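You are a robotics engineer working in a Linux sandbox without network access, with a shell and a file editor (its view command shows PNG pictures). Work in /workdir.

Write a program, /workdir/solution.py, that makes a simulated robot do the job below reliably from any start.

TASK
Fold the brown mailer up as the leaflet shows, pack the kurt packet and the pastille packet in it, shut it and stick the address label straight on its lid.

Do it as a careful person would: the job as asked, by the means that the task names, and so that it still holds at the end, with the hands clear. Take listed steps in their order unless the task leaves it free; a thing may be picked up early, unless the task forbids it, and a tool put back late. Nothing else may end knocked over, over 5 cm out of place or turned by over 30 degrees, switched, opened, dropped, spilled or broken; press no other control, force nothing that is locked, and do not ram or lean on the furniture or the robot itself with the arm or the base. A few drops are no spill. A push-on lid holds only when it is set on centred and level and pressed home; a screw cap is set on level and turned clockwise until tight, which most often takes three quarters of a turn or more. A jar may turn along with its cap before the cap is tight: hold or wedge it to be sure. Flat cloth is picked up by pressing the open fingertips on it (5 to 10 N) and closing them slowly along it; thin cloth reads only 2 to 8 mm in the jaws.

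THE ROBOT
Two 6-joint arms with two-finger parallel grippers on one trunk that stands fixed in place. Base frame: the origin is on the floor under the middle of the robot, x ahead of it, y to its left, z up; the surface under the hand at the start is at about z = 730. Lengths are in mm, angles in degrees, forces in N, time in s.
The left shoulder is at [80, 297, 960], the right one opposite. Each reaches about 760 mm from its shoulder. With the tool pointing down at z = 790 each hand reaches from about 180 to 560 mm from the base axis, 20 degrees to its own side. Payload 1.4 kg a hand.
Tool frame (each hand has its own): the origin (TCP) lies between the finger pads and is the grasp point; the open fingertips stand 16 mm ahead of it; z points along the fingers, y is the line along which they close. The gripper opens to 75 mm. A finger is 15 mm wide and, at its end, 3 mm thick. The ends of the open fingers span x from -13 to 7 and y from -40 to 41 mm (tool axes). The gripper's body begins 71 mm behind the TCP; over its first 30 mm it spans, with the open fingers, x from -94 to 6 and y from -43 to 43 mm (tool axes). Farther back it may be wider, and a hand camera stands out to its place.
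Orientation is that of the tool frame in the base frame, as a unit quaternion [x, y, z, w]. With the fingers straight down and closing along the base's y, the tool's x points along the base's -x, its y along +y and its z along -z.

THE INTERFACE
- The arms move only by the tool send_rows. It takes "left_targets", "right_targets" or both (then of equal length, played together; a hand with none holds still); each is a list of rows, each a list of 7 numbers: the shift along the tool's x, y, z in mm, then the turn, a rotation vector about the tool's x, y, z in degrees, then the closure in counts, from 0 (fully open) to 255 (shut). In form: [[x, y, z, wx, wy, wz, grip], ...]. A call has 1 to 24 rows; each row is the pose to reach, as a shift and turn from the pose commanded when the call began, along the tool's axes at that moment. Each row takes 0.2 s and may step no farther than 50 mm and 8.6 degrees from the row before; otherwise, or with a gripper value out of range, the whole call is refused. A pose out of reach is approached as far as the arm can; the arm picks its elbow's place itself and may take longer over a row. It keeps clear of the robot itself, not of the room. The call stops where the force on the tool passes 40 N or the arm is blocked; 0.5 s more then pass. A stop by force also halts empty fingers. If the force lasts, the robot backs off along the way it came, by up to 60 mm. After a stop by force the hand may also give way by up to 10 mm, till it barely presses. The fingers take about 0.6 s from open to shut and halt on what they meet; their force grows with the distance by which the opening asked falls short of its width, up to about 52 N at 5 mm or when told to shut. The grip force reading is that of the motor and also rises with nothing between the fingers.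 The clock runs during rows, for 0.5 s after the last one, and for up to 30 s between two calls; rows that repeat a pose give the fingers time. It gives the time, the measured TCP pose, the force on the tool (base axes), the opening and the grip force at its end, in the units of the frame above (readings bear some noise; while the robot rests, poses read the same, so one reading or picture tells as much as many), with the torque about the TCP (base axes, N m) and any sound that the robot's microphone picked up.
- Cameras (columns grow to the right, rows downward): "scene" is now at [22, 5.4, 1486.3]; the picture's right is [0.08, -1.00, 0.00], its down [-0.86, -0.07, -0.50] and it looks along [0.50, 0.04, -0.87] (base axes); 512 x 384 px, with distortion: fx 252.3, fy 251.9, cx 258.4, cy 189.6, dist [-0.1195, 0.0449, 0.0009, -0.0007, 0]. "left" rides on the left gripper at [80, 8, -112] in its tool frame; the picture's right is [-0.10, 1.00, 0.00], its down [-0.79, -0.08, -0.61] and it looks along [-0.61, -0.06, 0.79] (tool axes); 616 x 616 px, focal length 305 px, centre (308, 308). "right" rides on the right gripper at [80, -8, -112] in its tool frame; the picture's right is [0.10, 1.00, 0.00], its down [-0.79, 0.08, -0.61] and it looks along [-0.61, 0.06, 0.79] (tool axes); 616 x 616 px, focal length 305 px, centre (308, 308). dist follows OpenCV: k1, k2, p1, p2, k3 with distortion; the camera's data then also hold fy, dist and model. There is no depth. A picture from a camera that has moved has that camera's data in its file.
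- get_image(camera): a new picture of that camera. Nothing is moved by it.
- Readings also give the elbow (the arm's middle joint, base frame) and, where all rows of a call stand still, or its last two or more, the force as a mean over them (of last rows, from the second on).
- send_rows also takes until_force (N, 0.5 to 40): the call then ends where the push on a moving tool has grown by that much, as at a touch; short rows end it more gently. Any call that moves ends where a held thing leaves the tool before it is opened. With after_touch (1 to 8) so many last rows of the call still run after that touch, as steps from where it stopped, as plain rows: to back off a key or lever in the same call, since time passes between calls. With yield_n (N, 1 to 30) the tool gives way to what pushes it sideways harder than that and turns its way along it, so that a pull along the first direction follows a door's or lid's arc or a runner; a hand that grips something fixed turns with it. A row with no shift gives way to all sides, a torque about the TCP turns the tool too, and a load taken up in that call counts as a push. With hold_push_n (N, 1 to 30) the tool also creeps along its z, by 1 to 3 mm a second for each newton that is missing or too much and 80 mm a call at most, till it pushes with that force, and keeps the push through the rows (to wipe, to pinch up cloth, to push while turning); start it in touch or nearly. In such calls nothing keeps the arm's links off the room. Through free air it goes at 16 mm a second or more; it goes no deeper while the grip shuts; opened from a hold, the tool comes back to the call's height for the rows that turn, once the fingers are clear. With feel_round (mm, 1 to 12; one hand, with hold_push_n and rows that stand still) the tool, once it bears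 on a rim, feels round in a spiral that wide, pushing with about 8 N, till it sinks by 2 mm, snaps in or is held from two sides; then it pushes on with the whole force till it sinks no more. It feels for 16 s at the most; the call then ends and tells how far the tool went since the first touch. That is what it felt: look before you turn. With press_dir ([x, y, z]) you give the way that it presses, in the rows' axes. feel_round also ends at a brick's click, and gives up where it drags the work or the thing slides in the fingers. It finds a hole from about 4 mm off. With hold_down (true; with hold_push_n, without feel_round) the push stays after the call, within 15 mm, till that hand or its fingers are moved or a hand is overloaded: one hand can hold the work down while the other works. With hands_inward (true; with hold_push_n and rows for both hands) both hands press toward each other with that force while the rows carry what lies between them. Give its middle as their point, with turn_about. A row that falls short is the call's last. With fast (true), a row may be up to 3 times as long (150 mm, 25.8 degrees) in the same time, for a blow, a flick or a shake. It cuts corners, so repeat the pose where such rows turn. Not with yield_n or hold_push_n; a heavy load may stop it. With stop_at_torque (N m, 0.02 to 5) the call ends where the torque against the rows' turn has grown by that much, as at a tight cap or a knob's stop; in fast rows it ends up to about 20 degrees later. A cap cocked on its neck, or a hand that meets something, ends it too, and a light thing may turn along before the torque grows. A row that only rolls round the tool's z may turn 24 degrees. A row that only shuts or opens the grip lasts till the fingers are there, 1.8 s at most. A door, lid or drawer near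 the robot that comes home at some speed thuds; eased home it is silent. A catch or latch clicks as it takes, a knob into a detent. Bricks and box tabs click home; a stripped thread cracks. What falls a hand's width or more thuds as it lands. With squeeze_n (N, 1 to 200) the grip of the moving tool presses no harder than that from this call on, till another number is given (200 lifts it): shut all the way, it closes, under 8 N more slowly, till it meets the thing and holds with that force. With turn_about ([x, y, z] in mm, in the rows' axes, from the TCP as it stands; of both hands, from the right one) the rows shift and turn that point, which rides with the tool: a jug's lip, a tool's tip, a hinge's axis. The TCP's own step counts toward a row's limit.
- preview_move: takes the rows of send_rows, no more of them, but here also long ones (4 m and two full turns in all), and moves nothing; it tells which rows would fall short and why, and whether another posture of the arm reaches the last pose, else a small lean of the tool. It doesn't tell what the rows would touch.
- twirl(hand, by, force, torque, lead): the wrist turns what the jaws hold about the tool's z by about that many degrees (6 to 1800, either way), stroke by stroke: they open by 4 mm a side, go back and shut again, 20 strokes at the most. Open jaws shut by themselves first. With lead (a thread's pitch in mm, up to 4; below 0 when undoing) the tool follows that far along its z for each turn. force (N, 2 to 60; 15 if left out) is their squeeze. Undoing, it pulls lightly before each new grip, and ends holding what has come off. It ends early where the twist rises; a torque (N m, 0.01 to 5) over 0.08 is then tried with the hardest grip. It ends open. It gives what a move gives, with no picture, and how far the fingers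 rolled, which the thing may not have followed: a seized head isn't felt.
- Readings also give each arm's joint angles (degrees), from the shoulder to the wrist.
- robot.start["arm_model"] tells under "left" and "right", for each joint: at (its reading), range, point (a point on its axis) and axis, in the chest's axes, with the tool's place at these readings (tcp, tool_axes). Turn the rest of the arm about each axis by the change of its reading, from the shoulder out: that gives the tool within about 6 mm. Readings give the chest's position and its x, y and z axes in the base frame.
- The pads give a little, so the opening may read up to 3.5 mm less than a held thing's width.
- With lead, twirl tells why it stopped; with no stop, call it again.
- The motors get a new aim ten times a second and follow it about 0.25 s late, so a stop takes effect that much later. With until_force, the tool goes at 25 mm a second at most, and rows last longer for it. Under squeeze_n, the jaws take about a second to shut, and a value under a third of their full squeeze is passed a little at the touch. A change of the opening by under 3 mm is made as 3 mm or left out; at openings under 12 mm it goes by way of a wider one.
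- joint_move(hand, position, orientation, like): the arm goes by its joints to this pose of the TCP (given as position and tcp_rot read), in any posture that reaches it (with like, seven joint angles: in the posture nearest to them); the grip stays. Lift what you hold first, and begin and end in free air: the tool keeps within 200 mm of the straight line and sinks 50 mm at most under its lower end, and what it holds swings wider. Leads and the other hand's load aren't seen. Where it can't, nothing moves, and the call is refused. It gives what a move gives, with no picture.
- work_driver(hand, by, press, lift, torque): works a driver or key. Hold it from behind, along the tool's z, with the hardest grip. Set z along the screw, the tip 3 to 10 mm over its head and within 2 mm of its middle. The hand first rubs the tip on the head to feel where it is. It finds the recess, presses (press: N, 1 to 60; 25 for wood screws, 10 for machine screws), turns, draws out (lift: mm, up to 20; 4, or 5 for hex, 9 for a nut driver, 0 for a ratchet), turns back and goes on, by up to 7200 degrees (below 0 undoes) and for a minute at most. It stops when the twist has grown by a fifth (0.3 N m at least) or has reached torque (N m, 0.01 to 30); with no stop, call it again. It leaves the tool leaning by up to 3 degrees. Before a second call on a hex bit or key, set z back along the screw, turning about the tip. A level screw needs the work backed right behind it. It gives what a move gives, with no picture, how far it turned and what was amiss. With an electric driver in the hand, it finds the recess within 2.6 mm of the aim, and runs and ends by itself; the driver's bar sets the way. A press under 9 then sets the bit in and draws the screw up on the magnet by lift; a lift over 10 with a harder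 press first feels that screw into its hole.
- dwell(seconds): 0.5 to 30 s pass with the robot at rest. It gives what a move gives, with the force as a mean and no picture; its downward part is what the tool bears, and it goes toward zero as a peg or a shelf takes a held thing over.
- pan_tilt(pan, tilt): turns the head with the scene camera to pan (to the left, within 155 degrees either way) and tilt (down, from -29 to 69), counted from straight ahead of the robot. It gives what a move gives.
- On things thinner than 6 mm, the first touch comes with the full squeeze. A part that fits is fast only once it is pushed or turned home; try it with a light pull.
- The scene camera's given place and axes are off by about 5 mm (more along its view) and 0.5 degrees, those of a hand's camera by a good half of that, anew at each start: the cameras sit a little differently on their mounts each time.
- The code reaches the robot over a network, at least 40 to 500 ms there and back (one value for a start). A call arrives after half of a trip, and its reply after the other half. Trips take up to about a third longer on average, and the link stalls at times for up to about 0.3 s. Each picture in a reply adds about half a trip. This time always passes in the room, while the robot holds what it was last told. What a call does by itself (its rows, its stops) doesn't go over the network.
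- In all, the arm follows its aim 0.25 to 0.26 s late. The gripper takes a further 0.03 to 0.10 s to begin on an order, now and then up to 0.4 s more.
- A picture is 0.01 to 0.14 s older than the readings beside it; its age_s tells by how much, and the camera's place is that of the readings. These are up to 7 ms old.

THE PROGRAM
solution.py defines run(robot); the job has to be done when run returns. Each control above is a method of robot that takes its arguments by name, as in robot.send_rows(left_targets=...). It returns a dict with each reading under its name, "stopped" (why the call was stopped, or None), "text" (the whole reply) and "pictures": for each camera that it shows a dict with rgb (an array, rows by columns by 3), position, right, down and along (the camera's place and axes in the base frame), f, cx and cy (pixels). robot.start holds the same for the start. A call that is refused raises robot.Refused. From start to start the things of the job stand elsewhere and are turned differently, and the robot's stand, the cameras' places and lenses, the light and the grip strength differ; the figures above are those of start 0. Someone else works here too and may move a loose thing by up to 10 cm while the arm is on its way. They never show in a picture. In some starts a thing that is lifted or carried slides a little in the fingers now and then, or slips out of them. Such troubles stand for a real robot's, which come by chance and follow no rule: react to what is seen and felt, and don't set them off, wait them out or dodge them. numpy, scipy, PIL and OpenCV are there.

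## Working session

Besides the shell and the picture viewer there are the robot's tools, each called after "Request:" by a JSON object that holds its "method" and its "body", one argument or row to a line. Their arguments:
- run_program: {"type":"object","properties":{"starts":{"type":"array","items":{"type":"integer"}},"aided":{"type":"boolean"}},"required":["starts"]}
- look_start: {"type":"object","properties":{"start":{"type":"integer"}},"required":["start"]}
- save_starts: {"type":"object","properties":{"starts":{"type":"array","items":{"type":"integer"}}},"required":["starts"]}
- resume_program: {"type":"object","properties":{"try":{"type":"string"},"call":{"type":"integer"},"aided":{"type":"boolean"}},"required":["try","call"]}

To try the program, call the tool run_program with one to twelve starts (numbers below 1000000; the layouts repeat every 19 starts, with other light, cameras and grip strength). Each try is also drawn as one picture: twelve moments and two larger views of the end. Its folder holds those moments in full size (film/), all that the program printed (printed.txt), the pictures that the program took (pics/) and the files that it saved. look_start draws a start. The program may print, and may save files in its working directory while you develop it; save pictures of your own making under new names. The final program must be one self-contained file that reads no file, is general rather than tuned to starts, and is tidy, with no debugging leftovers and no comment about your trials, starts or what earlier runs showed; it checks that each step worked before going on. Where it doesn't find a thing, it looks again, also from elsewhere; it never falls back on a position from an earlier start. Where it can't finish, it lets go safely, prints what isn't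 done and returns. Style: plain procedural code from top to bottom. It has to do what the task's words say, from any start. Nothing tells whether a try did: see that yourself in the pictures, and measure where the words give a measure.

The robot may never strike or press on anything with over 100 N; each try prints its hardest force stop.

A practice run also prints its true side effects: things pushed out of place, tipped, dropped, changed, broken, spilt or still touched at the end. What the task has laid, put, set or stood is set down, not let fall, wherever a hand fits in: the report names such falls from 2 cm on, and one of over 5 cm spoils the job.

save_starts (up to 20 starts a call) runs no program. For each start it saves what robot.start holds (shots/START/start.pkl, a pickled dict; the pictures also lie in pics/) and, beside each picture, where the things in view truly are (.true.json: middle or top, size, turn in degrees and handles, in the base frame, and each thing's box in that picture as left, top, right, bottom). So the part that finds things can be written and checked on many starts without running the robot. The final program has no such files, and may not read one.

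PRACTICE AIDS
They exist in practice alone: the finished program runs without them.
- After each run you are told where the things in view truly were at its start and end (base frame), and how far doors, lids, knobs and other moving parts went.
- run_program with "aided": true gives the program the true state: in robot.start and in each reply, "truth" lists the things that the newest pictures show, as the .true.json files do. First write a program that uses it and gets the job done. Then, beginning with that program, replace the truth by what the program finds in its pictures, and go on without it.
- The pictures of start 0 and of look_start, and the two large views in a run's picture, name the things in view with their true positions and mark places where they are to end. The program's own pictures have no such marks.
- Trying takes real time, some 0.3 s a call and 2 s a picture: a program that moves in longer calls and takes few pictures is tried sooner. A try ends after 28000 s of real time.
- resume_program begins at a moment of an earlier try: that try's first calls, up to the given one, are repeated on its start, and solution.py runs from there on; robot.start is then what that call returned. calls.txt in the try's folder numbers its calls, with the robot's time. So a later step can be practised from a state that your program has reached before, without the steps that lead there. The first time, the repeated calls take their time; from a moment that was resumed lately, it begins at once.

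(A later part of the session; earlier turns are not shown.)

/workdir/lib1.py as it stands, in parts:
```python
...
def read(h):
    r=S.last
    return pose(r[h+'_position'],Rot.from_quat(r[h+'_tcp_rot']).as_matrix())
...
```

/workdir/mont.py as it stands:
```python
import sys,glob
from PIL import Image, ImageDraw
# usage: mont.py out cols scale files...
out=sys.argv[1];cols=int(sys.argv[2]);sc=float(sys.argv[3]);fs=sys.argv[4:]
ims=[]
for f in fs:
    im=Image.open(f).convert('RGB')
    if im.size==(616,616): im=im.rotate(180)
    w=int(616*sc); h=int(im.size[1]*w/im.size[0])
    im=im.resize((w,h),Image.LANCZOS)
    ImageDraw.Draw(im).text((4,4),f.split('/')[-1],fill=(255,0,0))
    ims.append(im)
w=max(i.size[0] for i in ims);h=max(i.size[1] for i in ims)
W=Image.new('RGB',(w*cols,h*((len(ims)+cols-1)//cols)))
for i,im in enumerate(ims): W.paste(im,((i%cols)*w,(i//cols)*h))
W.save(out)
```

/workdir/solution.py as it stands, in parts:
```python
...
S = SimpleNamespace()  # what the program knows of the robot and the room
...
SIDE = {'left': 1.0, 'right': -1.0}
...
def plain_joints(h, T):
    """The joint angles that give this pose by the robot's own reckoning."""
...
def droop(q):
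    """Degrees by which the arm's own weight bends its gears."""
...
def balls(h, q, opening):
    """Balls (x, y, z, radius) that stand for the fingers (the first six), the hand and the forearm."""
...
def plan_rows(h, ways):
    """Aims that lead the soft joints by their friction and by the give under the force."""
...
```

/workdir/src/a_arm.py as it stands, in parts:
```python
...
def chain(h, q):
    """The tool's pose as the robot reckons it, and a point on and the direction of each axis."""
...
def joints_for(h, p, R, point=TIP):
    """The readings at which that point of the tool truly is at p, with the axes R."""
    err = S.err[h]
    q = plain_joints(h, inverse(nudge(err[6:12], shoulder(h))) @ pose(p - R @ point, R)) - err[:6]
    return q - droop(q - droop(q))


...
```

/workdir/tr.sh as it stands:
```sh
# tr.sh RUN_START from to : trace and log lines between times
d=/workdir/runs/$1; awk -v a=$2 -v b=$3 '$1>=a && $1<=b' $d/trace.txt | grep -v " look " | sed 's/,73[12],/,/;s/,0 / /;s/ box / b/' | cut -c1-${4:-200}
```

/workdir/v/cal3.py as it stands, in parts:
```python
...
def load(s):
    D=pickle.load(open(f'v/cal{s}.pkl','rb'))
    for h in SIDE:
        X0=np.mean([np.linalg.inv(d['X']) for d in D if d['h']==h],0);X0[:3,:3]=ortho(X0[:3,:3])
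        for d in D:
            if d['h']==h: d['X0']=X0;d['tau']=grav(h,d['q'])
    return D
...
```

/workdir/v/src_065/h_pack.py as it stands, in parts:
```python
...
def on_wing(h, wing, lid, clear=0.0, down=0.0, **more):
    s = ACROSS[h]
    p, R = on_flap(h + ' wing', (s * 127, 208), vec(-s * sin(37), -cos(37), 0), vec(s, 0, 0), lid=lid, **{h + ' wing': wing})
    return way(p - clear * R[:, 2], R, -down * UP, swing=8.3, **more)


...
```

```bash
cd /workdir; echo 225; grep -a -E "LOOK|TEXT|CHECK|FAIL" runs/065_start225/log.txt | tail -14 | cut -c1-170; t=$(grep -a "CHECKPOINT pack" runs/065_start225/log.txt | awk '{print $3}'); sh tr.sh 065_start225 $t 999 170 | head -36
```

```text
225
  LOOK 24 t563 share 0.95 x 460(459) y 35(35) yaw -91(-92)
CHECKPOINT pack 562.6
  LOOK 25 t594 share 0.94 x 458(458) y 38(38) yaw -92(-92) left wing 83(87) right wing 90(87) lid 43(40) tuck 18(19)
CHECKPOINT wings 593.5
  TEXT 601.7 ['left hand out of reach, approached as far as the arm can: row 4 (row 4: the arm would meet the other arm; short by 4.0 mm and 1.0 degrees)', 'right hand ou
  LOOK 26 t605 share 0.92 x 455(453) y 44(43) yaw -86(-86) tuck 17(19) lid 37(34)
  FAILED {'tuck': 17}
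  LOOK 27 t618 share 0.95 x 433(432) y 39(38) yaw -82(-82) tuck 17(20) lid 46(44)
  FAILED {'tuck': 17}
  LOOK 28 t631 share 0.89 x 429(428) y 37(36) yaw -81(-81) tuck 68(70) lid 32(30)
CHECKPOINT curl 630.8
  LOOK 29 t650 share 0.45 x 419(423) y 39(41) yaw -49(-44) lid 62(64) tuck 60(54)
  LOOK 30 t655 share 0.86 x 419(423) y 39(41) yaw -46(-44) lid 63(63) tuck 59(59)
  FAILED {'lid': 63, 'tuck': 59}
565.8 fold_wings L -182,73,160 o-1,4,4 f2,-7 w49 R 183,69,159 o0,-1,3 f1,-16,-3 w50 b459,35,-92,0 beR90 lid0
568.2 fold_wings L -122,70,139 o4,-1,-6 f1,10,-1 w2 R 121,71,149 o-6,0,3 f1,-7,1 w2 b457,35,-92 iR0 lid-2
572.0 fold_wings L -81,33,140 o-3,0,-6 f-8,-7,-2 w2 R 85,33,150 o1,1,4 f7,-7,2 w2 b454,37,-92,1 iR94 oR0 tuck-4 wL98 wR97
574.6 fold_wings L -84,-10,97 o-3,0,-2 f1,2,7 w2 R 82,-16,107 o0,-1,7 f0,-2,11 w2 b454,36,-90 beR0 feL90 lid43 oR90 tuck0 wL96 wR100
577.6 bend_tuck R 153,-51,157 o-3,3,9 f-5,3,-3 w24 L -89,-10,97 o-2,-1,-2 f3,1,8 w2 b452,37,-91 F89 iR0 lid42 oR0 tuck-1 wL87 wR87
580.6 bend_tuck R 131,-41,199 o0,3,-1 f0,-6,5 w69 b451,37,-92 B91 F90 tR0 wR88
583.2 bend_tuck R 64,-38,180 o-3,-5,-3 f3,-5,2 w2 b454,39,-91 B0 lid41 tR85 tuck-2
585.6 bend_tuck L -151,-46,154 o0,5,6 f4,4,-2 w24 R 64,-36,182 o-2,-2,-1 f3,-4,3 w2 b454,39,-91 F0 beL0 iR94 lid40 oR90 tuck0 wR87
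592.6 bend_tuck R 132,-64,180 o-1,1,-1 f-2,4,-4 w45 b458,38,-92 beL90 lid0 tuck19
598.3 curl_tuck R 0,-90,217 o-3,0,11 f-1,2,3 w0 L -130,103,94 o-1,3,4 f1,-13,-1 w0 b458,38,-92 B91 F90 beL0 iR0 lid40 oR0
600.3 curl_tuck L -2,79,44 o-3,-1,-4 f3,14,-2 w0 R 4,-66,188 o0,1,2 f8,-12,-4 w0 b457,38,-92 F0 feL0 iR94 oR90
602.5 curl_tuck R 2,-72,174 o0,7,28 f4,-7,-1 w0 L -2,70,43 o-4,-5,-5 f1,4,-1 w0 b462,37,-91 lid44 tuck27 wL88 wR88
603.6 curl_tuck R 0,-83,213 o1,14,29 f-6,9,2 w0 L -32,65,76 o-7,-24,-24 f1,0,-4 w0 b453,43,-86 F90 feL90 iR0 lid34 oR0 tuck19 wL86 wR86
607.3 curl_tuck R 5,-60,254 o3,13,34 f-2,2,2 w0 L -138,80,75 o-10,-23,-15 f1,12,-3 w0 b453,43,-86 feL0 iR94 oR90
609.3 curl_tuck L -11,71,35 o-10,-21,-13 f0,6 w0 R 2,-27,239 o1,15,39 f8,-13,-5 w0 b444,40,-86,0 lid33 wR85
615.5 curl_tuck R 2,-22,198 o5,19,38 f5,-12,-3 w0 L -9,74,29 o-14,-29,-19 f-1,0 w0 b432,38,-82,0 lid44 wL88 wR88
616.7 curl_tuck R -4,-55,229 o2,12,31 f-5,9,2 w0 L -43,87,85 o-8,-21,-15 f0,1,-3 w0 b432,38,-82 tuck20
620.4 curl_tuck R 8,-87,226 o5,9,27 f-4,7,3 w0 L -140,82,81 o-11,-18,-9 f2,12,-2 w0 b432,38,-82 oR0
622.4 curl_tuck L -11,67,45 o-11,-18,-3 f-2,1,6 w0 R 5,-56,213 o3,13,34 f7,-12,-3 w0 b428,36,-82 lid43 tuck19
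628.6 curl_tuck R 3,-55,173 o2,20,34 f5,-9,-2 w0 L -12,67,43 o-9,-16,-5 f-3,-1,4 w0 b429,35,-82 lid30 tuck70 wL85 wR84
629.8 curl_tuck R 2,-88,207 o2,14,31 f-4,9,2 w0 L -46,72,92 o-7,-15,-8 f4,5 w0 b428,36,-81,0 
634.8 tuck_in R 13,-26,235 o3,11,30 f-8,9,3 w0 b428,36,-81 oR90
636.2 tuck_in L -19,36,117 o-6,-9,-2 f3,10 w0 R 14,-23,208 o4,12,31 f-2,3,4 w0 b425,35,-81,0 
640.2 tuck_in R 15,-36,111 o33,12,43 f1,-3,5 w0 L -24,10,82 o-27,-5,-7 f3,3,4 w0 b423,41,-44 lid74 wL89 wR89
642.0 tuck_in R -20,-99,160 o10,16,36 f0,7,-1 w0 L -25,9,77 o-27,-5,-8 f2,3,6 w0 b423,41,-44 lid78
644.2 tuck_in L -26,6,68 o-25,-4,-1 f2,3,19 w0 b423,41,-44 F91 lid86 tuck52
645.8 tuck_in L -5,14,139 o-5,4 f0,-1,-3 w0 b423,41,-44,0 lid64 tuck54 wL88 wR88
648.6 tuck_in L -183,92,160 o-13,-6,10 f6,4,-1 w0 R 160,-142,186 o13,3,36 f-8,-9,-4 w0 b423,41,-44 
652.6 recover L -183,92,160 o-13,-6,10 f5,5 w19 R 159,-142,187 o12,3,37 f-6,-8,-2 w19 b423,41,-44,0 
655.2 overview L -510,168,290 o-4,3,35 f1,-7,-5 w19 R 195,-574,275 o-1,1,20 f-6,1,-6 w19 b423,41,-44 B0 F0 iL0 iR0 lid0 oL0 oR0 tL0 tR0 tuck0 wL0 wR0
```

```bash
cd /workdir; grep -a -h -E "out of reach|near the other" runs/06[3-9]*/log.txt | cut -c1-700 | head; grep -a -l "preview" runs/*/log.txt runs/*/printed.txt 2>/dev/null | head -3; sed -n '1,/^def fold_wings/p' src/h_pack.py; grep -n "601\|60[0-3]\.[0-9]" runs/065_start225/calls.txt | head -5 | cut -c1-300
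```

```text
  TEXT 43.1 ["left hand out of reach, approached as far as the arm can: row 6 (row 6: the arm would meet the robot's body; short by 18.0 mm and 4.0 degrees)"]
  TEXT 44.0 ["left hand out of reach, approached as far as the arm can: row 1 (row 1: the arm would meet the robot's body; short by 5.0 mm and 0.0 degrees)"]
  TEXT 49.2 ["left hand out of reach, approached as far as the arm can: row 5 (row 5: the arm would meet the robot's body; short by 25.0 mm and 2.0 degrees)"]
  TEXT 52.1 ['left hand out of reach, approached as far as the arm can: row 6 (row 6: joint 4 at its end (1 is at the shoulder); short by 21.0 mm and 3.0 degrees)']
  TEXT 54.5 ["left hand out of reach, approached as far as the arm can: row 6 (row 6: the arm would meet the robot's body; short by 35.0 mm and 5.0 degrees)"]
  TEXT 435.0 ['left hand out of reach, approached as far as the arm can: row 15 (row 15: the arm would meet the other arm; short by 3.0 mm and 2.0 degrees)']
  TEXT 463.3 ['left hand out of reach, approached as far as the arm can: row 7 (row 7: the arm would meet the other arm; short by 9.0 mm and 0.0 degrees)']
  TEXT 464.9 ['right hand out of reach, approached as far as the arm can: row 5 (row 5: the arm would meet the other arm; short by 24.0 mm and 2.0 degrees)']
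  TEXT 465.7 ['right hand out of reach, approached as far as the arm can: row 1 (row 1: the arm would meet the other arm; short by 15.0 mm and 3.0 degrees)']
  TEXT 473.7 ['right hand out of reach, approached as far as the arm can: row 5 (row 5: the arm would meet the other arm; short by 13.0 mm and 1.0 degrees)']


# ---------------------------------------------------------------- packing and shutting

def packet_grip(name):
    """The best grip across a packet's width, a little short of its middle, and the room that it has."""
    packet, other = S.things[name], S.things[PACKETS[1 - PACKETS.index(name)]]
    near = np.vstack([laid(outline(S.box), place_of(S.box)), laid(np.mgrid[-25:26:25, -50:51:20].reshape(2, -1).T, np.r_[other.top[:2], other.yaw])])
    fingers = laid(np.mgrid[-45:46:90, -30:31:15].reshape(2, -1).T, np.r_[packet.top[:2], packet.yaw])
    grips = []
    for heading in packet.yaw + vec(90, -90):
        for angle in (25, 12):
            R = lean(heading, angle)
            p = touching(np.r_[packet.top[:2] + 10 * vec(cos(heading), sin(heading)), TABLE + 3], R)
            grips.append((p, R, min(15, cKDTree(near).query(fingers)[0].min() - 20, *(room('left', p + z * UP, R, 75) for z in (10, 90)))))
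    return max(grips, key=lambda grip: grip[2])


def take_packet(name):
    """Grips a packet and lifts it, first sliding it to where there is room for that; False if it isn't held then."""
    size = LOOKS[name].width
    seek(name, 'left')
    for _ in range(3):
        p, R, spare = packet_grip(name)
        if spare > 0:
            break
        shove(name, parking_spot(name, laid(outline(S.box, [(x, y) for x in (-150, -200) for y in (-60, 0, 60)]), place_of(S.box)), True)[0])
    fly({'left': route('left', p + 40 * UP, R, opening=75, over=TABLE + 100)})
    move({'left': [way(p + 15 * UP, R), way(p, R, step=8, hold=1), way(p, R, opening=0, hold=5)]}, squeeze_n=25)
    say('  grip', width('left'), p, S.last['left_gripper_force'])
    move({'left': [way(p + 10 * UP, R), way(p + 95 * UP, R, hold=1)]})
    return abs(width('left') - size) < 7


def put_packet(name, x):
    R, size = lean(S.box['yaw'] - 90, np.degrees(np.arccos(-stay('left').R[2, 2]))), LOOKS[name].width
    p = touching(at(x, -4, CARD + 3), R)
    move({'left': route('left', at(-210, -35, 100), R)[:-1] + [way(at(x, -20, 100), R, step=40), way(at(x, -9, 85), R, hold=1)]})
    move({'left': [way(at(x, -4, 60), R, step=15), way(p + 8 * UP, R, step=15), way(p, R, step=4), way(p, R, -3 * UP, hold=1)]})
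    say('  at release', width('left'))
    move({'left': [way(p, R, opening=size + 8, hold=2), way(p + 30 * UP, R, step=15), way(at(x, -20, 115), R, hold=1)]}, squeeze_n=200)


def redness_inside():
    """The redness over the mailer's floor, beyond that of the table, in squares of 4 mm."""
    view, spots = take_view('scene'), np.insert(np.mgrid[-80:81:4, -35:56:4].reshape(2, -1).T, 2, 23, axis=1)
    return sample(view.red, pixels(view, camera_pose(view), on_panel('base', spots))) - table_colour(view)[0]


def pack_both():
    """Lays the packets side by side in the mailer; the pale one and the red one must then show on its brown floor."""
    floor = np.median(redness_inside())
    for name, x, change in zip(PACKETS, (-29, 33), (-0.33, 0.45)):
        for _ in range(4):
            try:
                if take_packet(name):
                    put_packet(name, x)
                else:
                    move({'left': stay('left', opening=75, hold=2)}, squeeze_n=200)
            except Stopped:
                recover()
            fly({'left': [way(at(-200, -40, 130), stay('left').R, step=60)]})
            look()
            area = 16 * ((redness_inside() - floor) / change > 1).sum();say('  area', name, area, truth().get(name))
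            if area > 2200:
                S.things[name] = SimpleNamespace(top=at(x, 6, CARD + LOOKS[name].height), yaw=S.box['yaw'])
                break
        else:
            raise GiveUp('the %s is not in the mailer' % name)


def on_flap(name, p, toward, camera, **angles):
    """A pinch at this point of a panel, with the fingers along one way in the panel and the camera to another."""
    T = frames({**S.box, **angles})[name]
    return apply(T, (*p, CARD / 2)), T[:3, :3] @ tool(toward, np.cross(toward, camera))


def on_wing(h, wing, lid, clear=0.0, down=0.0, **more):
    s = ACROSS[h]
    p, R = on_flap(h + ' wing', (s * 127, 208), vec(-s * sin(37), -cos(37), 0), vec(s, 0, 0), lid=lid, **{h + ' wing': wing})
    return way(p - clear * R[:, 2], R, -down * UP, swing=8.3, **more)


def leave_wing(h, lid):
    last = on_wing(h, 84, lid - 8, 50)
    return [on_wing(h, 84, lid, down=2), on_wing(h, 84, lid, opening=24, hold=2), on_wing(h, 86, lid - 3, 28), last,
            way(last.p + along(60 * ACROSS[h], 0, 20), last.R)]


def fold_wings():
334:334 600.3 s send_rows
335:335 601.7 s send_rows
336:336 602.5 s send_rows
337:337 603.6 s send_rows
```

```bash
cd /workdir; grep -a -E "out of reach|near the other" runs/06[5-9]*/log.txt | sed 's/out of reach, approached as far as the arm can//g; s/the arm would meet//g' | cut -c6-260; for r in 224 227; do t=$(grep -a "CHECKPOINT pack" runs/065_start$r/log.txt | awk '{print $3}'); echo $r; sh tr.sh 065_start$r $t 999 150 | grep -E "curl_tuck|tuck_in"; done; python3 mont.py /tmp/m.png 2 1 runs/065_start224/film/*12*.png runs/065_start227/film/*12*.png 2>&1 | tail -1; ls runs/065_start224 runs/065_start224/film | tr '\n' ' '
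```

```text
065_start212/log.txt:  TEXT 504.8 ['stopped in row 15 (left hand): the arm was blocked (arm near the other arm); the commanded pose is now the measured one']
065_start218/log.txt:  TEXT 525.1 ['left hand : row 9 (row 9:  the other arm; short by 13.0 mm and 2.0 degrees)']
065_start218/log.txt:  TEXT 590.2 ['right hand : row 8 (row 8:  the other arm; short by 21.0 mm and 1.0 degrees)']
065_start218/log.txt:  TEXT 591.1 ['right hand : row 1 (row 1:  the other arm; short by 15.0 mm and 3.0 degrees)']
065_start218/log.txt:  TEXT 592.6 ['right hand : row 1 (row 1:  the other arm; short by 28.0 mm and 0.0 degrees)']
065_start218/log.txt:  TEXT 593.9 ['right hand : row 3 (row 3:  the other arm; short by 22.0 mm and 1.0 degrees)']
065_start218/log.txt:  TEXT 595.4 ['right hand : row 1 (row 1:  the other arm; short by 4.0 mm and 4.0 degrees)']
065_start218/log.txt:  TEXT 596.9 ['right hand : row 1 (row 1:  the other arm; short by 9.0 mm and 5.0 degrees)', 'the right forearm leant on something, up to 6 N']
065_start218/log.txt:  TEXT 597.8 ['right hand : row 1 (row 1:  the other arm; short by 27.0 mm and 4.0 degrees)']
065_start218/log.txt:  TEXT 599.4 ['right hand : row 4 (row 4:  the other arm; short by 9.0 mm and 8.0 degrees)']
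065_start218/log.txt:  TEXT 642.2 ['right hand : row 1 (row 1:  the other arm; short by 3.0 mm and 2.0 degrees)']
065_start218/log.txt:  TEXT 643.2 ['right hand : row 1 (row 1:  the other arm; short by 12.0 mm and 5.0 degrees)']
065_start218/log.txt:  TEXT 645.4 ['right hand : row 6 (row 6:  the other arm; short by 5.0 mm and 1.0 degrees)']
065_start218/log.txt:  TEXT 648.5 ['right hand : row 12 (row 12:  the other arm; short by 5.0 mm and 0.0 degrees)']
065_start219/log.txt:  TEXT 539.5 ['left hand : row 10 (row 10:  the other arm; short by 8.0 mm and 1.0 degrees)']
065_start219/log.txt:  TEXT 562.5 ['left hand : row 11 (row 11:  the other arm; short by 9.0 mm and 1.0 degrees)']
065_start225/log.txt:  TEXT 402.7 ['right hand : row 5 (row 5: joint 4 at its end (1 is at the shoulder); short by 13.0 mm and 1.0 degrees)']
065_start225/log.txt:  TEXT 415.7 ['right hand : row 3 (row 3: joint 4 at its end (1 is at the shoulder); short by 4.0 mm and 2.0 degrees)']
065_start225/log.txt:  TEXT 418.4 ['right hand : row 1 (row 1: joint 4 at its end (1 is at the shoulder); short by 8.0 mm and 3.0 degrees)']
065_start225/log.txt:  TEXT 419.2 ['right hand : row 1 (row 1: joint 4 at its end (1 is at the shoulder); short by 25.0 mm and 2.0 degrees)']
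065_start225/log.txt:  TEXT 419.9 ['right hand : row 1 (row 1: joint 4 at its end (1 is at the shoulder); short by 33.0 mm and 4.0 degrees)']
065_start225/log.txt:  TEXT 421.2 ['right hand : row 1 (row 1: joint 4 at its end (1 is at the shoulder); short by 11.0 mm and 2.0 degrees)']
065_start225/log.txt:  TEXT 422.5 ['right hand : row 1 (row 1: joint 4 at its end (1 is at the shoulder); short by 37.0 mm and 2.0 degrees)']
065_start225/log.txt:  TEXT 425.0 ['right hand : row 9 (row 9: joint 4 at its end (1 is at the shoulder); short by 5.0 mm and 0.0 degrees)']
065_start225/log.txt:  TEXT 430.4 ['right hand : row 24 (row 24: joint 4 at its end (1 is at the shoulder); short by 5.0 mm and 2.0 degrees)']
065_start225/log.txt:  TEXT 431.2 ['right hand : row 1 (row 1: joint 4 at its end (1 is at the shoulder); short by 4.0 mm and 1.0 degrees)']
065_start225/log.txt:  TEXT 434.0 ['right hand : row 1 (row 1: joint 4 at its end (1 is at the shoulder); short by 12.0 mm and 5.0 degrees)']
065_start225/log.txt:  TEXT 434.8 ['right hand : row 1 (row 1: joint 4 at its end (1 is at the shoulder); short by 26.0 mm and 2.0 degrees)']
065_start225/log.txt:  TEXT 435.6 ['right hand : row 1 (row 1: joint 4 at its end (1 is at the shoulder); short by 32.0 mm and 4.0 degrees)']
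065_start225/log.txt:  TEXT 436.6 ['right hand : row 2 (row 2: joint 4 at its end (1 is at the shoulder); short by 22.0 mm and 3.0 degrees)']
065_start225/log.txt:  TEXT 437.9 ['right hand : row 1 (row 1: joint 4 at its end (1 is at the shoulder); short by 43.0 mm and 2.0 degrees)']
065_start225/log.txt:  TEXT 601.7 ['left hand : row 4 (row 4:  the other arm; short by 4.0 mm and 1.0 degrees)', 'right hand : row 4 (row 4:  the other arm; short by 13.0 mm and 1.0 degrees)']
067_start209/log.txt:  TEXT 612.0 ['right hand : row 8 (row 8: joint 4 at its end (1 is at the shoulder); short by 11.0 mm and 2.0 degrees)']
067_start209/log.txt:  TEXT 614.8 ["right hand : row 10 (row 10: the arm can't take that pose from this posture; short by 10.0 mm and 1.0 degrees)"]
067_start209/log.txt:  TEXT 634.3 ["right hand : row 5 (row 5: the arm can't take that pose from this posture; short by 10.0 mm and 3.0 degrees)"]
067_start209/log.txt:  TEXT 635.2 ["right hand : row 1 (row 1: the arm can't take that pose from this posture; short by 13.0 mm and 1.0 degrees)"]
224
539.5 curl_tuck R 3,-93,213 o-1,-5,4 f-2,2,3 w0 L -129,101,96 o1,3,6 f0,-16,-1 w0 b455,35,-91 B91 F89 beL0 feL90 iR0 oR0
541.5 curl_tuck L 1,75,42 o1,-3,-6 f3,16,-3 w0 R 6,-69,192 o2,-3,3 f6,-11,-2 w0 b455,35,-91 F0 feL0 iR96 oR90
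547.8 curl_tuck R 3,-80,153 o1,-3,4 f7,-9,-1 w0 L 0,71,41 o0,-4,-7 f0,3,-4 w0 b458,34,-90 F90 lid32 oR0 tuck60 wL86 wR85
549.0 curl_tuck R 3,-107,191 o2,-4,4 f-6,8,2 w0 L -39,81,105 o1,3,5 f4,11,2 w0 b458,34,-90 feL90 iR0
553.7 tuck_in R 13,-46,200 o3,-4,-1 f-8,8,3 w0 b458,34,-90 feL0 iR96 oR90
555.3 tuck_in L -14,38,114 o-1,-2,-4 f4,15 w0 R 13,-44,175 o3,-3,1 f0,0,3 w0 b458,34,-90,0 
559.3 tuck_in R 13,-62,69 o8,-1,1 f0,-2,5 w0 L -17,5,84 o-5,2,-5 f2,9,2 w0 b466,34,-85 F89 lid74 tuck101 wL89 wR89
561.1 tuck_in R 28,-126,129 o-2,-2,5 f-4,3,-2 w0 L -17,5,80 o-4,4,-5 f2,8,2 w0 b466,34,-85 lid78 tuck99
563.3 tuck_in L -17,4,67 o-4,6,-2 f-1,4,16 w0 b465,34,-85 lid91 tuck89
564.9 tuck_in L -14,8,143 o-1,10,5 f0,-1,-3 w0 b465,34,-85 
567.7 tuck_in L -204,-19,148 o-1,1,-2 f0,10 w0 R 202,-55,153 o6,-2,3 f0,-10,-1 w0 b465,34,-85,0 
227
492.3 curl_tuck R -2,-85,221 o-5,2,12 f-2,1,2 w0 L -128,101,94 o-1,0,4 f1,-16 w0 b458,36,-91,0 B91 F89 beL0 iR0 lid40 oR0
494.3 curl_tuck L 3,75,42 o0,-4,-6 f3,16,-2 w0 R 3,-65,194 o-1,0,5 f6,-10,-2 w0 b458,36,-91 feL0 iR98 oR90
500.5 curl_tuck R -5,-79,151 o-4,3,4 f7,-9,-1 w0 L 1,70,43 o0,-1,-5 f1,5,-3 w0 b466,33,-90 F90 lid37 tuck60 wL86
501.6 curl_tuck R -4,-108,186 o-2,1 f-6,8,2 w0 L -42,73,94 o-3,-2,-6 f2,4,-1 w0 b466,33,-90,0 feL90 oR0
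506.5 tuck_in R 12,-54,187 o1,0,-3 f-8,9,2 w0 b466,33,-90 feL0 oR90
507.9 tuck_in L -11,30,111 o1,-4,-5 f3,12 w0 R 11,-50,165 o1,1,2 f-1,0,3 w0 b466,33,-90,0 lid38 wL87
511.6 tuck_in R 13,-53,67 o2,1 f0,-3,5 w0 L -14,10,83 o-3,1,-6 f2,8,2 w0 b466,33,-90,0 lid73 tuck118 wL89 wR89
513.4 tuck_in R 36,-111,128 o-4,2,4 f-4,4,-2 w0 L -14,10,80 o-3,3,-5 f2,7,4 w0 b466,33,-90 F89 lid77 tuck99
515.6 tuck_in L -14,9,67 o-3,6,-2 f-1,2,16 w0 b466,33,-90 lid91 tuck89
517.2 tuck_in L -13,14,143 o-2,10,4 f0,-1,-3 w0 b466,33,-90 
520.2 tuck_in L -201,-31,148 o-2,-2,-2 f0,9,-1 w0 R 203,-29,152 o2,2,2 f1,-8,-1 w0 b466,33,-90 B0
FileNotFoundError: [Errno 2] No such file or directory: 'runs/065_start224/film/*12*.png'
runs/065_start224: calls.txt film film.png lab_end.pkl lab_laid.pkl lab_left go.pkl lab_over.pkl lab_peeled.pkl lab_pinched.pkl log.txt look01.jpg look01.pkl look02.jpg look02.pkl look03.jpg look03.pkl look04.jpg look04.pkl look05.jpg look05.pkl look06.jpg look06.pkl look07.jpg look07.pkl look08.jpg look08.pkl look09.jpg look09.pkl look10.jpg look10.pkl look11.jpg look11.pkl look12.jpg look12.pkl look13.jpg look13.pkl look14.jpg look14.pkl look15.jpg look15.pkl look16.jpg look16.pkl look17.jpg look17.pkl look18.jpg look18.pkl look19.jpg look19.pkl look20.jpg look20.pkl look21.jpg look21.pkl look22.jpg look22.pkl look23.jpg look23.pkl look24.jpg look24.pkl look25.jpg look25.pkl pics printed.txt solution.py trace.txt  runs/065_start224/film: 00_0s.png 01_61s.png 02_105s.png 03_162s.png 04_226s.png 05_308s.png 06_416s.png 07_459s.png 08_503s.png 09_550s.png 10_596s.png 11_635s.png 
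```

```bash
cd /workdir; cat v/load.py; cat > v/gaps.py <<'E'
import sys,pickle,glob,os,numpy as np
os.chdir('/tmp');G={};exec(compile(open('/workdir/solution.py').read(),'solution.py','exec'),G);S=G['S'];globals().update(G)
def own_balls(h,T,opening):
    e=S.err[h];S.err[h]=np.zeros(18);q=plain_joints(h,T);B=balls(h,q-droop(q),opening);S.err[h]=e;return B
out=[]
def go(ways,**o):
    plans={h:plan_rows(h,w if isinstance(w,list) else [w]) for h,w in ways.items()};best=(999,)
    for i in range(max(map(len,plans.values()))):
        A,B=[own_balls(h,a.sent,a.opening) for h in SIDE for a in [plans[h][min(i,len(plans[h])-1)] if h in plans else S.arm[h]]]
        D=np.linalg.norm(A[:,None,:3]-B[None,:,:3],axis=2)-A[:,None,3]-B[None,:,3];k=np.unravel_index(D.argmin(),D.shape)
        best=min(best,(round(D.min()),i+1,int(k[0]),int(k[1])))
    for h in plans: S.arm[h]=plans[h][-1]
    f=sys._getframe(1)
    while f.f_code.co_name in('move','go','fly'): f=f.f_back
    if best[0]<45: out.append('%s %s'%(f.f_code.co_name[:9],best))
    return True
G['go']=go;G['say']=lambda *a:None;G['check_grip']=lambda *a:None;G['fine']=lambda *a:None;G['look']=lambda *a,**k:None
def cks(n):
    L=open(sorted(glob.glob(f'/workdir/runs/065_start{n}/log.txt'))[0],errors='ignore').read().split('\n')
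    return {l.split()[1]:l.split()[2] for l in L if l.startswith('CHECKPOINT')}
if __name__=='__main__':
  for n in (212,224,225,227):
    c=cks(n)
    for name,fs in(('sideL',['lock_left_side']),('lockL',['lock_right_side']),('pack',['fold_wings','bend_tuck']),('wings',['curl_tuck']),('curl',['tuck_in'])):
        if name not in c: continue
        vars(S).update(pickle.load(open(f'/workdir/ck/{n}_{float(c[name]):.1f}.pkl','rb')));out.clear();S.last['left_ft_force']=S.last['right_ft_force']=[0,0,30]
        for f in fs: G[f]()
        print(n,'; '.join(out))
E
python3 v/gaps.py
```

```text
import os,glob,sys;os.chdir('/workdir')
for _f in sorted(glob.glob('src/[a-y]_*.py'))+['src/dev.py']: exec(compile(open(_f).read(),_f,'exec'))
say=print
212 
212 
212 
224 
224 
224 
224 curl_tuck (39, 7, 20, 8); curl_tuck (24, 6, 9, 8)
224 tuck_in (27, 4, 9, 7); tuck_in (20, 3, 9, 7)
225 
225 
225 
225 curl_tuck (39, 7, 16, 8); curl_tuck (8, 6, 9, 8)
225 tuck_in (15, 4, 9, 7); tuck_in (8, 3, 9, 9); tuck_in (41, 1, 3, 3)
227 
227 
227 
227 curl_tuck (23, 6, 9, 8)
227 tuck_in (35, 4, 9, 7); tuck_in (27, 2, 9, 9)
```

```bash
cd /workdir; sed -i 's/best\[0\]<45/best[0]<int(os.environ.get("T",45))/' v/gaps.py; T=110 python3 v/gaps.py | grep -E "fold_w|roll"; python3 - <<'E'
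import sys;sys.path.insert(0,'/workdir/v')
from gaps import *
for n in (212,224,225,227):
    vars(S).update(pickle.load(open(f'/workdir/ck/{n}_{float(cks(n)["pack"]):.1f}.pkl','rb')))
    for a in (98,92):
        q={h:joints_for(h,w.p,w.R) for h in SIDE for w in [on_wing(h,a,0)]}
        P={h:chain(h,q[h]) for h in SIDE}
        print(n,a,'wrist',P['left'][1][4].round(),P['right'][1][4].round(),'j4',P['left'][1][3].round(),P['right'][1][3].round(),'tcp',P['left'][0][:3,3].round(),P['right'][0][:3,3].round())
E
```

```text
212 take_fron (56, 9, 8, 14); take_fron (68, 1, 8, 14); hold_ends (63, 3, 8, 14); hold_ends (47, 12, 8, 8); hold_ends (73, 1, 9, 15); hold_ends (73, 1, 9, 15); roll_over (73, 12, 7, 6); roll_over (80, 1, 9, 8); drop_tabs (97, 1, 9, 8); drop_tabs (102, 1, 9, 8); drop_tabs (95, 2, 9, 8); drop_tabs (95, 1, 9, 8); drop_tabs (96, 1, 9, 8); drop_tabs (95, 2, 9, 8); drop_tabs (95, 1, 9, 8); drop_tabs (96, 1, 9, 8); drop_tabs (95, 2, 9, 8); drop_tabs (95, 1, 9, 8); drop_tabs (96, 1, 9, 8); drop_tabs (95, 2, 9, 8); drop_tabs (82, 6, 7, 8); lock_left (85, 4, 7, 8); lock_left (101, 1, 15, 8)
212 roll_over (106, 11, 9, 0); roll_over (77, 12, 9, 8); roll_over (85, 1, 9, 8); drop_tabs (102, 1, 9, 8); drop_tabs (109, 1, 9, 8); drop_tabs (102, 2, 9, 8); drop_tabs (102, 1, 9, 8); drop_tabs (104, 1, 9, 8); drop_tabs (102, 2, 9, 8); drop_tabs (102, 1, 9, 8); drop_tabs (104, 1, 9, 8); drop_tabs (102, 2, 9, 8); drop_tabs (102, 1, 9, 8); drop_tabs (104, 1, 9, 8); drop_tabs (102, 2, 9, 8); drop_tabs (97, 4, 9, 8); lock_righ (104, 1, 15, 6)
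212 fold_wing (46, 14, 7, 6); fold_wing (52, 1, 7, 6); bend_tuck (87, 1, 9, 8)
224 take_fron (61, 9, 8, 14); take_fron (80, 1, 8, 14); hold_ends (72, 3, 8, 14); hold_ends (46, 12, 8, 8); hold_ends (74, 1, 8, 8); hold_ends (76, 1, 9, 8); roll_over (79, 12, 15, 8); roll_over (84, 1, 9, 8); drop_tabs (101, 1, 9, 8); drop_tabs (106, 1, 9, 8); drop_tabs (98, 2, 9, 8); drop_tabs (98, 1, 9, 8); drop_tabs (100, 1, 9, 8); drop_tabs (98, 2, 9, 8); drop_tabs (98, 1, 9, 8); drop_tabs (100, 1, 9, 8); drop_tabs (98, 2, 9, 8); drop_tabs (98, 1, 9, 8); drop_tabs (100, 1, 9, 8); drop_tabs (98, 2, 9, 8); drop_tabs (87, 6, 7, 8); lock_left (89, 1, 7, 8); lock_left (100, 1, 15, 8)
224 roll_over (104, 11, 9, 0); roll_over (76, 12, 9, 8); roll_over (85, 1, 9, 8); drop_tabs (102, 1, 9, 8); drop_tabs (106, 1, 9, 8); drop_tabs (98, 3, 9, 8); drop_tabs (98, 1, 9, 8); drop_tabs (100, 1, 9, 8); drop_tabs (98, 3, 9, 8); drop_tabs (98, 1, 9, 8); drop_tabs (100, 1, 9, 8); drop_tabs (98, 3, 9, 8); drop_tabs (98, 1, 9, 8); drop_tabs (100, 1, 9, 8); drop_tabs (98, 3, 9, 8); drop_tabs (96, 4, 9, 8); lock_righ (106, 1, 15, 6)
224 fold_wing (54, 14, 15, 15); fold_wing (60, 1, 7, 6); bend_tuck (83, 1, 9, 8)
225 take_fron (61, 9, 8, 14); take_fron (70, 1, 8, 14); hold_ends (65, 3, 8, 14); hold_ends (52, 12, 8, 8); hold_ends (74, 1, 9, 15); hold_ends (75, 1, 9, 15); roll_over (69, 12, 7, 8); roll_over (79, 1, 7, 6); drop_tabs (98, 1, 7, 6); drop_tabs (100, 1, 9, 8); drop_tabs (91, 3, 7, 6); drop_tabs (91, 1, 7, 6); drop_tabs (92, 1, 7, 6); drop_tabs (91, 3, 7, 6); drop_tabs (91, 1, 7, 6); drop_tabs (92, 1, 7, 6); drop_tabs (91, 3, 7, 6); drop_tabs (91, 1, 7, 6); drop_tabs (92, 1, 7, 6); drop_tabs (91, 3, 7, 6); drop_tabs (81, 5, 7, 8); lock_left (86, 4, 7, 8); lock_left (101, 1, 7, 8)
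225 roll_over (82, 12, 9, 8); roll_over (90, 1, 9, 8); drop_tabs (107, 1, 9, 8); drop_tabs (105, 3, 9, 8); drop_tabs (105, 1, 9, 8); drop_tabs (108, 1, 9, 8); drop_tabs (105, 3, 9, 8); drop_tabs (105, 1, 9, 8); drop_tabs (108, 1, 9, 8); drop_tabs (105, 3, 9, 8); drop_tabs (105, 1, 9, 8); drop_tabs (108, 1, 9, 8); drop_tabs (105, 3, 9, 8); drop_tabs (99, 4, 9, 8)
225 fold_wing (51, 14, 7, 6); fold_wing (57, 1, 7, 6); bend_tuck (90, 1, 9, 8)
227 take_fron (65, 9, 8, 14); take_fron (82, 1, 8, 14); hold_ends (75, 3, 8, 14); hold_ends (57, 8, 8, 6); hold_ends (82, 1, 9, 8); hold_ends (84, 1, 9, 8); roll_over (86, 12, 7, 6); roll_over (91, 1, 7, 6); drop_tabs (107, 3, 7, 6); drop_tabs (107, 1, 7, 6); drop_tabs (109, 1, 7, 6); drop_tabs (107, 3, 7, 6); drop_tabs (107, 1, 7, 6); drop_tabs (109, 1, 7, 6); drop_tabs (107, 3, 7, 6); drop_tabs (107, 1, 7, 6); drop_tabs (109, 1, 7, 6); drop_tabs (107, 3, 7, 6); drop_tabs (94, 6, 7, 8); lock_left (95, 1, 7, 8)
227 roll_over (85, 12, 9, 8); roll_over (94, 1, 9, 8); drop_tabs (108, 3, 9, 8); drop_tabs (108, 1, 9, 8); drop_tabs (108, 3, 9, 8); drop_tabs (108, 1, 9, 8); drop_tabs (108, 3, 9, 8); drop_tabs (108, 1, 9, 8); drop_tabs (108, 3, 9, 8); drop_tabs (104, 4, 7, 6)
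227 fold_wing (57, 14, 7, 6); fold_wing (63, 1, 7, 6); bend_tuck (93, 1, 9, 8)
212 98 wrist [ 424.   98. 1058.] [ 432.  -34. 1053.] j4 [ 389.  117. 1120.] [ 404.  -54. 1119.] tcp [493. 108. 900.] [492. -43. 892.]
212 92 wrist [ 424.  110. 1058.] [ 431.  -46. 1053.] j4 [ 386.  129. 1119.] [ 400.  -67. 1117.] tcp [493. 113. 900.] [492. -48. 892.]
224 98 wrist [ 419.  101. 1052.] [ 413.  -36. 1054.] j4 [ 388.  118. 1117.] [ 386.  -57. 1120.] tcp [477. 116. 890.] [473. -46. 893.]
224 92 wrist [ 418.  112. 1051.] [ 412.  -48. 1054.] j4 [ 384.  130. 1115.] [ 382.  -69. 1118.] tcp [477. 120. 890.] [473. -51. 893.]
225 98 wrist [ 411.  105. 1060.] [ 421.  -36. 1052.] j4 [ 375.  125. 1121.] [ 396.  -55. 1118.] tcp [482. 102. 903.] [479. -49. 890.]
225 92 wrist [ 411.  117. 1060.] [ 420.  -48. 1051.] j4 [ 372.  137. 1119.] [ 392.  -68. 1117.] tcp [482. 108. 903.] [479. -53. 890.]
227 98 wrist [ 425.  113. 1050.] [ 416.  -32. 1053.] j4 [ 392.  130. 1115.] [ 390.  -52. 1119.] tcp [481. 117. 888.] [478. -43. 892.]
227 92 wrist [ 424.  125. 1050.] [ 415.  -43. 1052.] j4 [ 389.  142. 1113.] [ 386.  -64. 1117.] tcp [481. 122. 888.] [478. -48. 892.]
```

```bash
cd /workdir; cat src/i_label.py; sed -n 1,60p src/e_things.py; grep -a LAB runs/065_start22[47]/log.txt | cut -c20-210; python3 - <<'E'
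from PIL import Image
ims=[Image.open(f'/workdir/runs/065_start{n}/film.png') for n in (224,227)];print(ims[0].size)
W,H=ims[0].size
out=Image.new('RGB',(W,2*(H-H*11//20)))
for k,im in enumerate(ims): out.paste(im.crop((0,H*11//20,W,H)),(0,k*(H-H*11//20)))
out.thumbnail((1100,1100));out.save('/tmp/m.png')
E
```

```text
# ---------------------------------------------------------------- the label

FREE = 79  # so much of the label's length stands out of the pinch


def on_label(T, grip, y, z, slope, opening=0.0, pull=0.0, **more):
    """A pinch for the near end of a label that lies at T; its lower fingertip is at (y, z), and the fingers slope so."""
    M = T[:3, :3] @ rx(-slope)
    R = tool(M @ vec(-sin(grip.skew), cos(grip.skew), 0), grip.camera * M[:, 2])
    return way(apply(T, (0, y, z)), R, -pull * T[:3, 1], opening=opening, point=(-1, -grip.camera * opening / 2, 16), swing=8.3, **more)


def scoop(T, grip):
    """Ways that bring the lower finger up under the label's overhang and shut the other on it."""
    y, z, a = -50 + 14 * cos(grip.slope), -14 * sin(grip.slope), grip.slope
    ways = [on_label(T, grip, y - gap * sin(a) - back, z - gap * cos(a), a, 66) for gap, back in ((16, 18), (16, 0), (8, 0), (0, 0))]
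    ways += [on_label(T, grip, y + 6 * sin(a), z + 6 * cos(a), a, 56)]
    return ways + [on_label(T, grip, -35, 3, a, opening) for opening in (44, 32, 20, 10, 0, 0, 0)]


def peel(T, grip):
    return [on_label(T, grip, -35 + 0.5 * s, 3 + 0.87 * s, np.interp(s, (0, 40), (grip.slope, 60))) for s in (6, 16, 26, 36, 46, 58, 70, 82, 96, 112, 130, 130, 130)]


def spare_for(w):
    q = joints_for('right', w.p, w.R, w.point)
    return min(4 * (joint_margin(q) - 3), gap_to_stand('right', balls('right', q, w.opening)) - 8)


def label_grip(T, lid):
    """The flattest and straightest pinch that the right hand can make both at the feeder and on the lid."""
    def cost(grip):
        spare = min(map(spare_for, scoop(T, grip)[::3] + peel(T, grip)[::4] + [on_label(lid, grip, -36, 4, 32, 10), on_label(lid, grip, -5, 70, 50)]))
        return grip.slope + 0.3 * abs(grip.skew) + 4 * max(0, 5 - spare)

    return min((SimpleNamespace(camera=camera, skew=skew, slope=slope)
                for camera in (1, -1) for skew in range(-20, 46, 5) for slope in range(30, 76, 5)), key=cost)


def take_label(lid):
    """Pinches the label's overhang and peels it off the feeder."""
    label = seek('label', 'right')
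    T = pose(label.top, rz(label.yaw))
    grip = label_grip(T, lid);say('  label', label.top, label.yaw, grip, truth().get('address label'))
    ways = scoop(T, grip)
    fly({'right': route('right', ways[0].p + 60 * UP, ways[0].R, opening=66, point=ways[0].point, over=TABLE + 150)})
    move({'right': [way(ways[0].p + 20 * UP, ways[0].R)] + ways[:1] * 2});lab('before')
    move({'right': ways[1:5]+ways[4:5]});lab('scooped')
    move({'right': ways[5:]});lab('pinched')
    move({'right': peel(T, grip)});lab('peeled')
    return grip


def lay_label(lid, grip):
    """Sets the label's far end on the lid and lays it down; the left hand holds it there while the pinch lets go."""
    def swung_down(angle, above=0.0, **more):
        return on_label(lid, grip, 50 - FREE * cos(angle), FREE * sin(angle) + above, 32, **more)

    def dab(y, press=6):
        return pin(apply(lid, (0, y, 0)), pressing, press)

    pressing, first, near = upright('left', 0, 30), swung_down(37, 35), 50 - FREE
    fly({'right': route('right', first.p, first.R, point=first.point, over=lid[2, 3] + 125) + [way(first.p, first.R, hold=2)],
         'left': route('left', apply(lid, (-75, 30, 75)), upright('left', 8, 12), opening=0)});lab('over')
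    move({'right': [swung_down(37, above) for above in (20, 10, 5, 2, 2)], 'left': [way(apply(lid, (-60, 40, 60)), pressing)]})
    move({'right': [swung_down(a, 3) for a in (31, 24, 17, 10, 4)] + [swung_down(0, 4, pull=0.5, hold=1)]});lab('laid')
    move({'left': [way(apply(lid, (-10, 38, 30)), pressing)] + dab(38) + [way(apply(lid, (0, 38, 12)), pressing)] + dab(16)
          + [way(apply(lid, (0, 16, 12)), pressing)] + dab(-6, 8)})
    move({'right': [on_label(lid, grip, near, 4, 32, opening) for opening in (8, 14, 14)]
          + [on_label(lid, grip, near - y, 4, 32, 14) for y in (7, 15, 25, 40)] + [on_label(lid, grip, near - 75, 40, 32, 14)]});lab('left go')
    move({'left': unpin('left', 15) + dab(-35) + unpin_from(dab(-35)[-1])})


def press_label():
    """Dabs the label down along both of its sides."""
    R, lid = lean(S.box['yaw'] - 90, 15), lid_top()
    fly({'left': route('left', apply(lid, (0, 40, 30)), R, opening=52, over=TABLE + 120)})
    ways = []
    for y in (40, 20, 0, -20, -40):
        down = pin(apply(lid, (0, y - 6, 0)), R, 10)
        ways += down + unpin_from(down[-1], 14)
    move({'left': ways + [way(ways[-1].p + 50 * UP, R)]})


def unpin_from(pressed, rise=60):
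    return [way(pressed.p, pressed.R, pressed.force / 3), way(pressed.p + 10 * UP, pressed.R), way(pressed.p + rise * UP, pressed.R)]


def lid_top():
    return pose(at(0, 1.7, 66), rz(S.box['yaw']))


# ---------------------------------------------------------------- the other things on the table

# Seen from above, each is made of bands (from y, to y, half the width); those of its print add up to its darkness.
LOOKS = {
    'kurt packet': SimpleNamespace(height=21, width=55, reach=60, least=0.83, tint=(-9, 0.0), blue=0.05, paper=-0.45, top=[(-48, 48, 25.5)], print=(
        (33, 41, 26, 0.25), (2, 23, 22, 0.8), (-12, -5, 20, 0.4), (-25, -18, 8.5, 0.4), (-41, -33, 26, 0.25))),
    'pastille packet': SimpleNamespace(height=18, width=48, reach=60, least=0.81, tint=(0.7, 9), blue=-9, paper=-1.5, top=[(-49, 49, 21)], print=(
        (39.5, 46, 23, 0.3), (13, 23.5, 18, 0.7), (-3, 8, 19, 0.7), (-16, -9.5, 17, 0.45), (-28, -21, 8.5, 0.45),
        (-46, -39.5, 23, 0.3))),
    'label': SimpleNamespace(height=75, reach=102, least=0.88, tint=(-9, 0.3), blue=-9, paper=-0.45, top=[(-14, 83, 55), (-47, 0, 35)], print=(
        (-18, 95, 65, 1.6), (-18, 50, 38, -1.6), (-40, -20, 26, 0.6), (33, 43, 28, 0.3)))}
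PACKETS = ('kurt packet', 'pastille packet')
CELL = 4.0
MAP_X, MAP_Y = np.arange(100, 950, CELL), np.arange(-720, 720, CELL)


def table_colour(view):
    """The bare table's redness and brightness in this picture."""
    xs, ys = np.arange(300, 620, 10.0), np.arange(-480, 540, 10.0)
    red, light = (from_above(view, image, TABLE, xs, ys) for image in (view.red, view.light))
    if np.isfinite(red).sum() < 50:
        red, light = view.red, view.light
    bare = np.nanpercentile(red, 25, method='nearest')
    return bare, np.median(light[abs(red - bare) < 0.15])


def summed(image, weight):
    return cv2.filter2D(image, -1, weight.astype(np.float32), borderType=cv2.BORDER_REPLICATE)


def mean(image, weight):
    return summed(image, weight / weight.sum())


def match_print(view, name, z, xs, ys, yaws):
    """For each spot of a map of the level z, how well the thing's print fits there at best, and at which turn."""
    looks, cell = LOOKS[name], xs[1] - xs[0]
    red, light = (from_above(view, image - bare, z, xs, ys).astype(np.float32) for image, bare in zip((view.red, view.light), table_colour(view)))
    unseen = np.isnan(light).astype(np.float32)
    red, light = np.nan_to_num(red), cv2.GaussianBlur(np.nan_to_num(light), (0, 0), 2 / cell)
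    half, scores = int(looks.reach / cell), []
    for yaw in yaws:
        x, y = np.tensordot(rz(-yaw)[:2, :2], np.mgrid[-half:half + 1, -half:half + 1] * cell, 1)

        def band(y0, y1, x1):
            return np.prod(np.clip(np.array([x1 - abs(x), y - y0, y1 - y]) / cell + 0.5, 0, 1), 0).astype(np.float32)

        ink = cv2.GaussianBlur(sum(dark * band(*edges) for *edges, dark in looks.print), (0, 0), 2.5 / cell)
        top = (sum(band(*edges) for edges in looks.top) > 0.5).astype(np.float32)
        basis = np.linalg.qr(np.column_stack([(k * top).ravel() for k in (1, x, y, ink)]))[0].T.reshape(4, *top.shape)
        basis[3] *= -np.sign((basis[3] * ink).sum())
        *shading, printed = (summed(light, k) for k in basis)
        score = printed / np.sqrt(np.maximum(summed(light ** 2, top) - np.sum(np.square(shading), 0), 0.05 ** 2 * top.sum()))
        tint, paper = mean(red, np.maximum(ink, 0) ** 3), np.maximum(basis[3], 0)
        scores.append(score * (tint > looks.tint[0]) * (tint < looks.tint[1]) * (mean(red, paper) - tint > looks.blue)
                      * (mean(light, paper) > looks.paper) * (mean(unseen, top) < 0.08))
    return np.max(scores, 0), np.array(yaws)[np.argmax(scores, 0)]

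og.txt:    LAB pinched t585.2 [301.0, -418.0, 820.0] -111.0 4 on box [ 438. -208.   90.] -26 tip [ 279. -409.  818.] [ 8. -6. 10.] w0.3 f [ 5. -4. -0.] feeder [325.0, -428.0, 767.0] lid91.0 [
og.txt:    LAB peeled t588.7 [334.0, -429.0, 895.0] -111.0 65 on box [ 452. -176.  165.] -26 tip [ 330. -429.  921.] [-2. -2. -0.] w0.3 f [-3.  2. -3.] feeder [325.0, -428.0, 767.0] lid91.0 [
og.txt:    LAB over t592.2 [469.0, 38.0, 859.0] -85.0 41 on box [ -3.  -3. 129.] 0 tip [454.  33. 879.] [-7. -1.  1.] w0.3 f [0. 1. 4.] feeder None lid91.0 [472.2  35.6 -85.2]
og.txt:    LAB laid t596.0 [466.0, 35.0, 803.0] -86.0 2 on box [ 0. -6. 73.] -1 tip [442.  31. 802.] [-3. -2.  2.] w0.3 f [ 1. -0.  3.] feeder None lid91.0 [472.2  35.6 -85.2]
og.txt:    LAB left go t605.9 [463.0, 35.0, 795.0] -86.0 2 on box [-0. -9. 65.] -1 tip [368.  31. 839.] [-2.  4.  3.] w14.3 f [ 2.  6. -3.] feeder None lid91.0 [472.2  35.6 -85.2]
og.txt:    LAB end t634.2 [463.0, 35.0, 794.0] -86.0 2 on box [-0. -9. 64.] -1 tip [ 164. -514.  984.] [-6. -4. -1.] w14.3 f [-2.  4. -4.] feeder [325.0, -428.0, 767.0] lid95.4 [471.8  35.5 -
og.txt:    LAB pinched t537.1 [482.0, -372.0, 814.0] -70.0 1 on box [402.  11.  84.] 20 tip [ 451. -380.  811.] [2. 5. 3.] w0.4 f [2. 2. 6.] feeder [511.0, -362.0, 767.0] lid90.9 [469.7  30.5
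og.txt:    LAB peeled t540.5 [525.0, -366.0, 893.0] -72.0 64 on box [397.  54. 163.] 18 tip [ 513. -366.  923.] [ 1. -1.  2.] w0.4 f [-8. -0. -2.] feeder [512.0, -362.0, 767.0] lid90.9 [469.7
og.txt:    LAB over t543.9 [476.0, 31.0, 851.0] -90.0 41 on box [ -1.   6. 121.] -0 tip [455.  34. 876.] [-4.  4. -2.] w0.4 f [-0.  0.  4.] feeder [512.0, -362.0, 767.0] lid90.9 [469.7  30.5 
og.txt:    LAB laid t547.7 [475.0, 25.0, 802.0] -91.0 2 on box [ 5.  5. 72.] -1 tip [444.  31. 805.] [1. 1. 5.] w0.4 f [ 1. -1.  4.] feeder [512.0, -362.0, 767.0] lid90.9 [469.7  30.5 -89.8]
og.txt:    LAB left go t557.7 [473.0, 25.0, 794.0] -91.0 2 on box [ 5.  3. 64.] -1 tip [367.  32. 834.] [-1.  2. -2.] w14.1 f [ 3.  7. -2.] feeder [512.0, -362.0, 767.0] lid91.0 [469.7  30.5 
og.txt:    LAB end t585.4 [473.0, 25.0, 794.0] -91.0 2 on box [ 5.  4. 64.] -1 tip [ 169. -510.  985.] [-1.  0. -0.] w14.1 f [-4.  5. -4.] feeder [512.0, -362.0, 767.0] lid87.3 [469.2  30.3 -
(1280, 1000)
```

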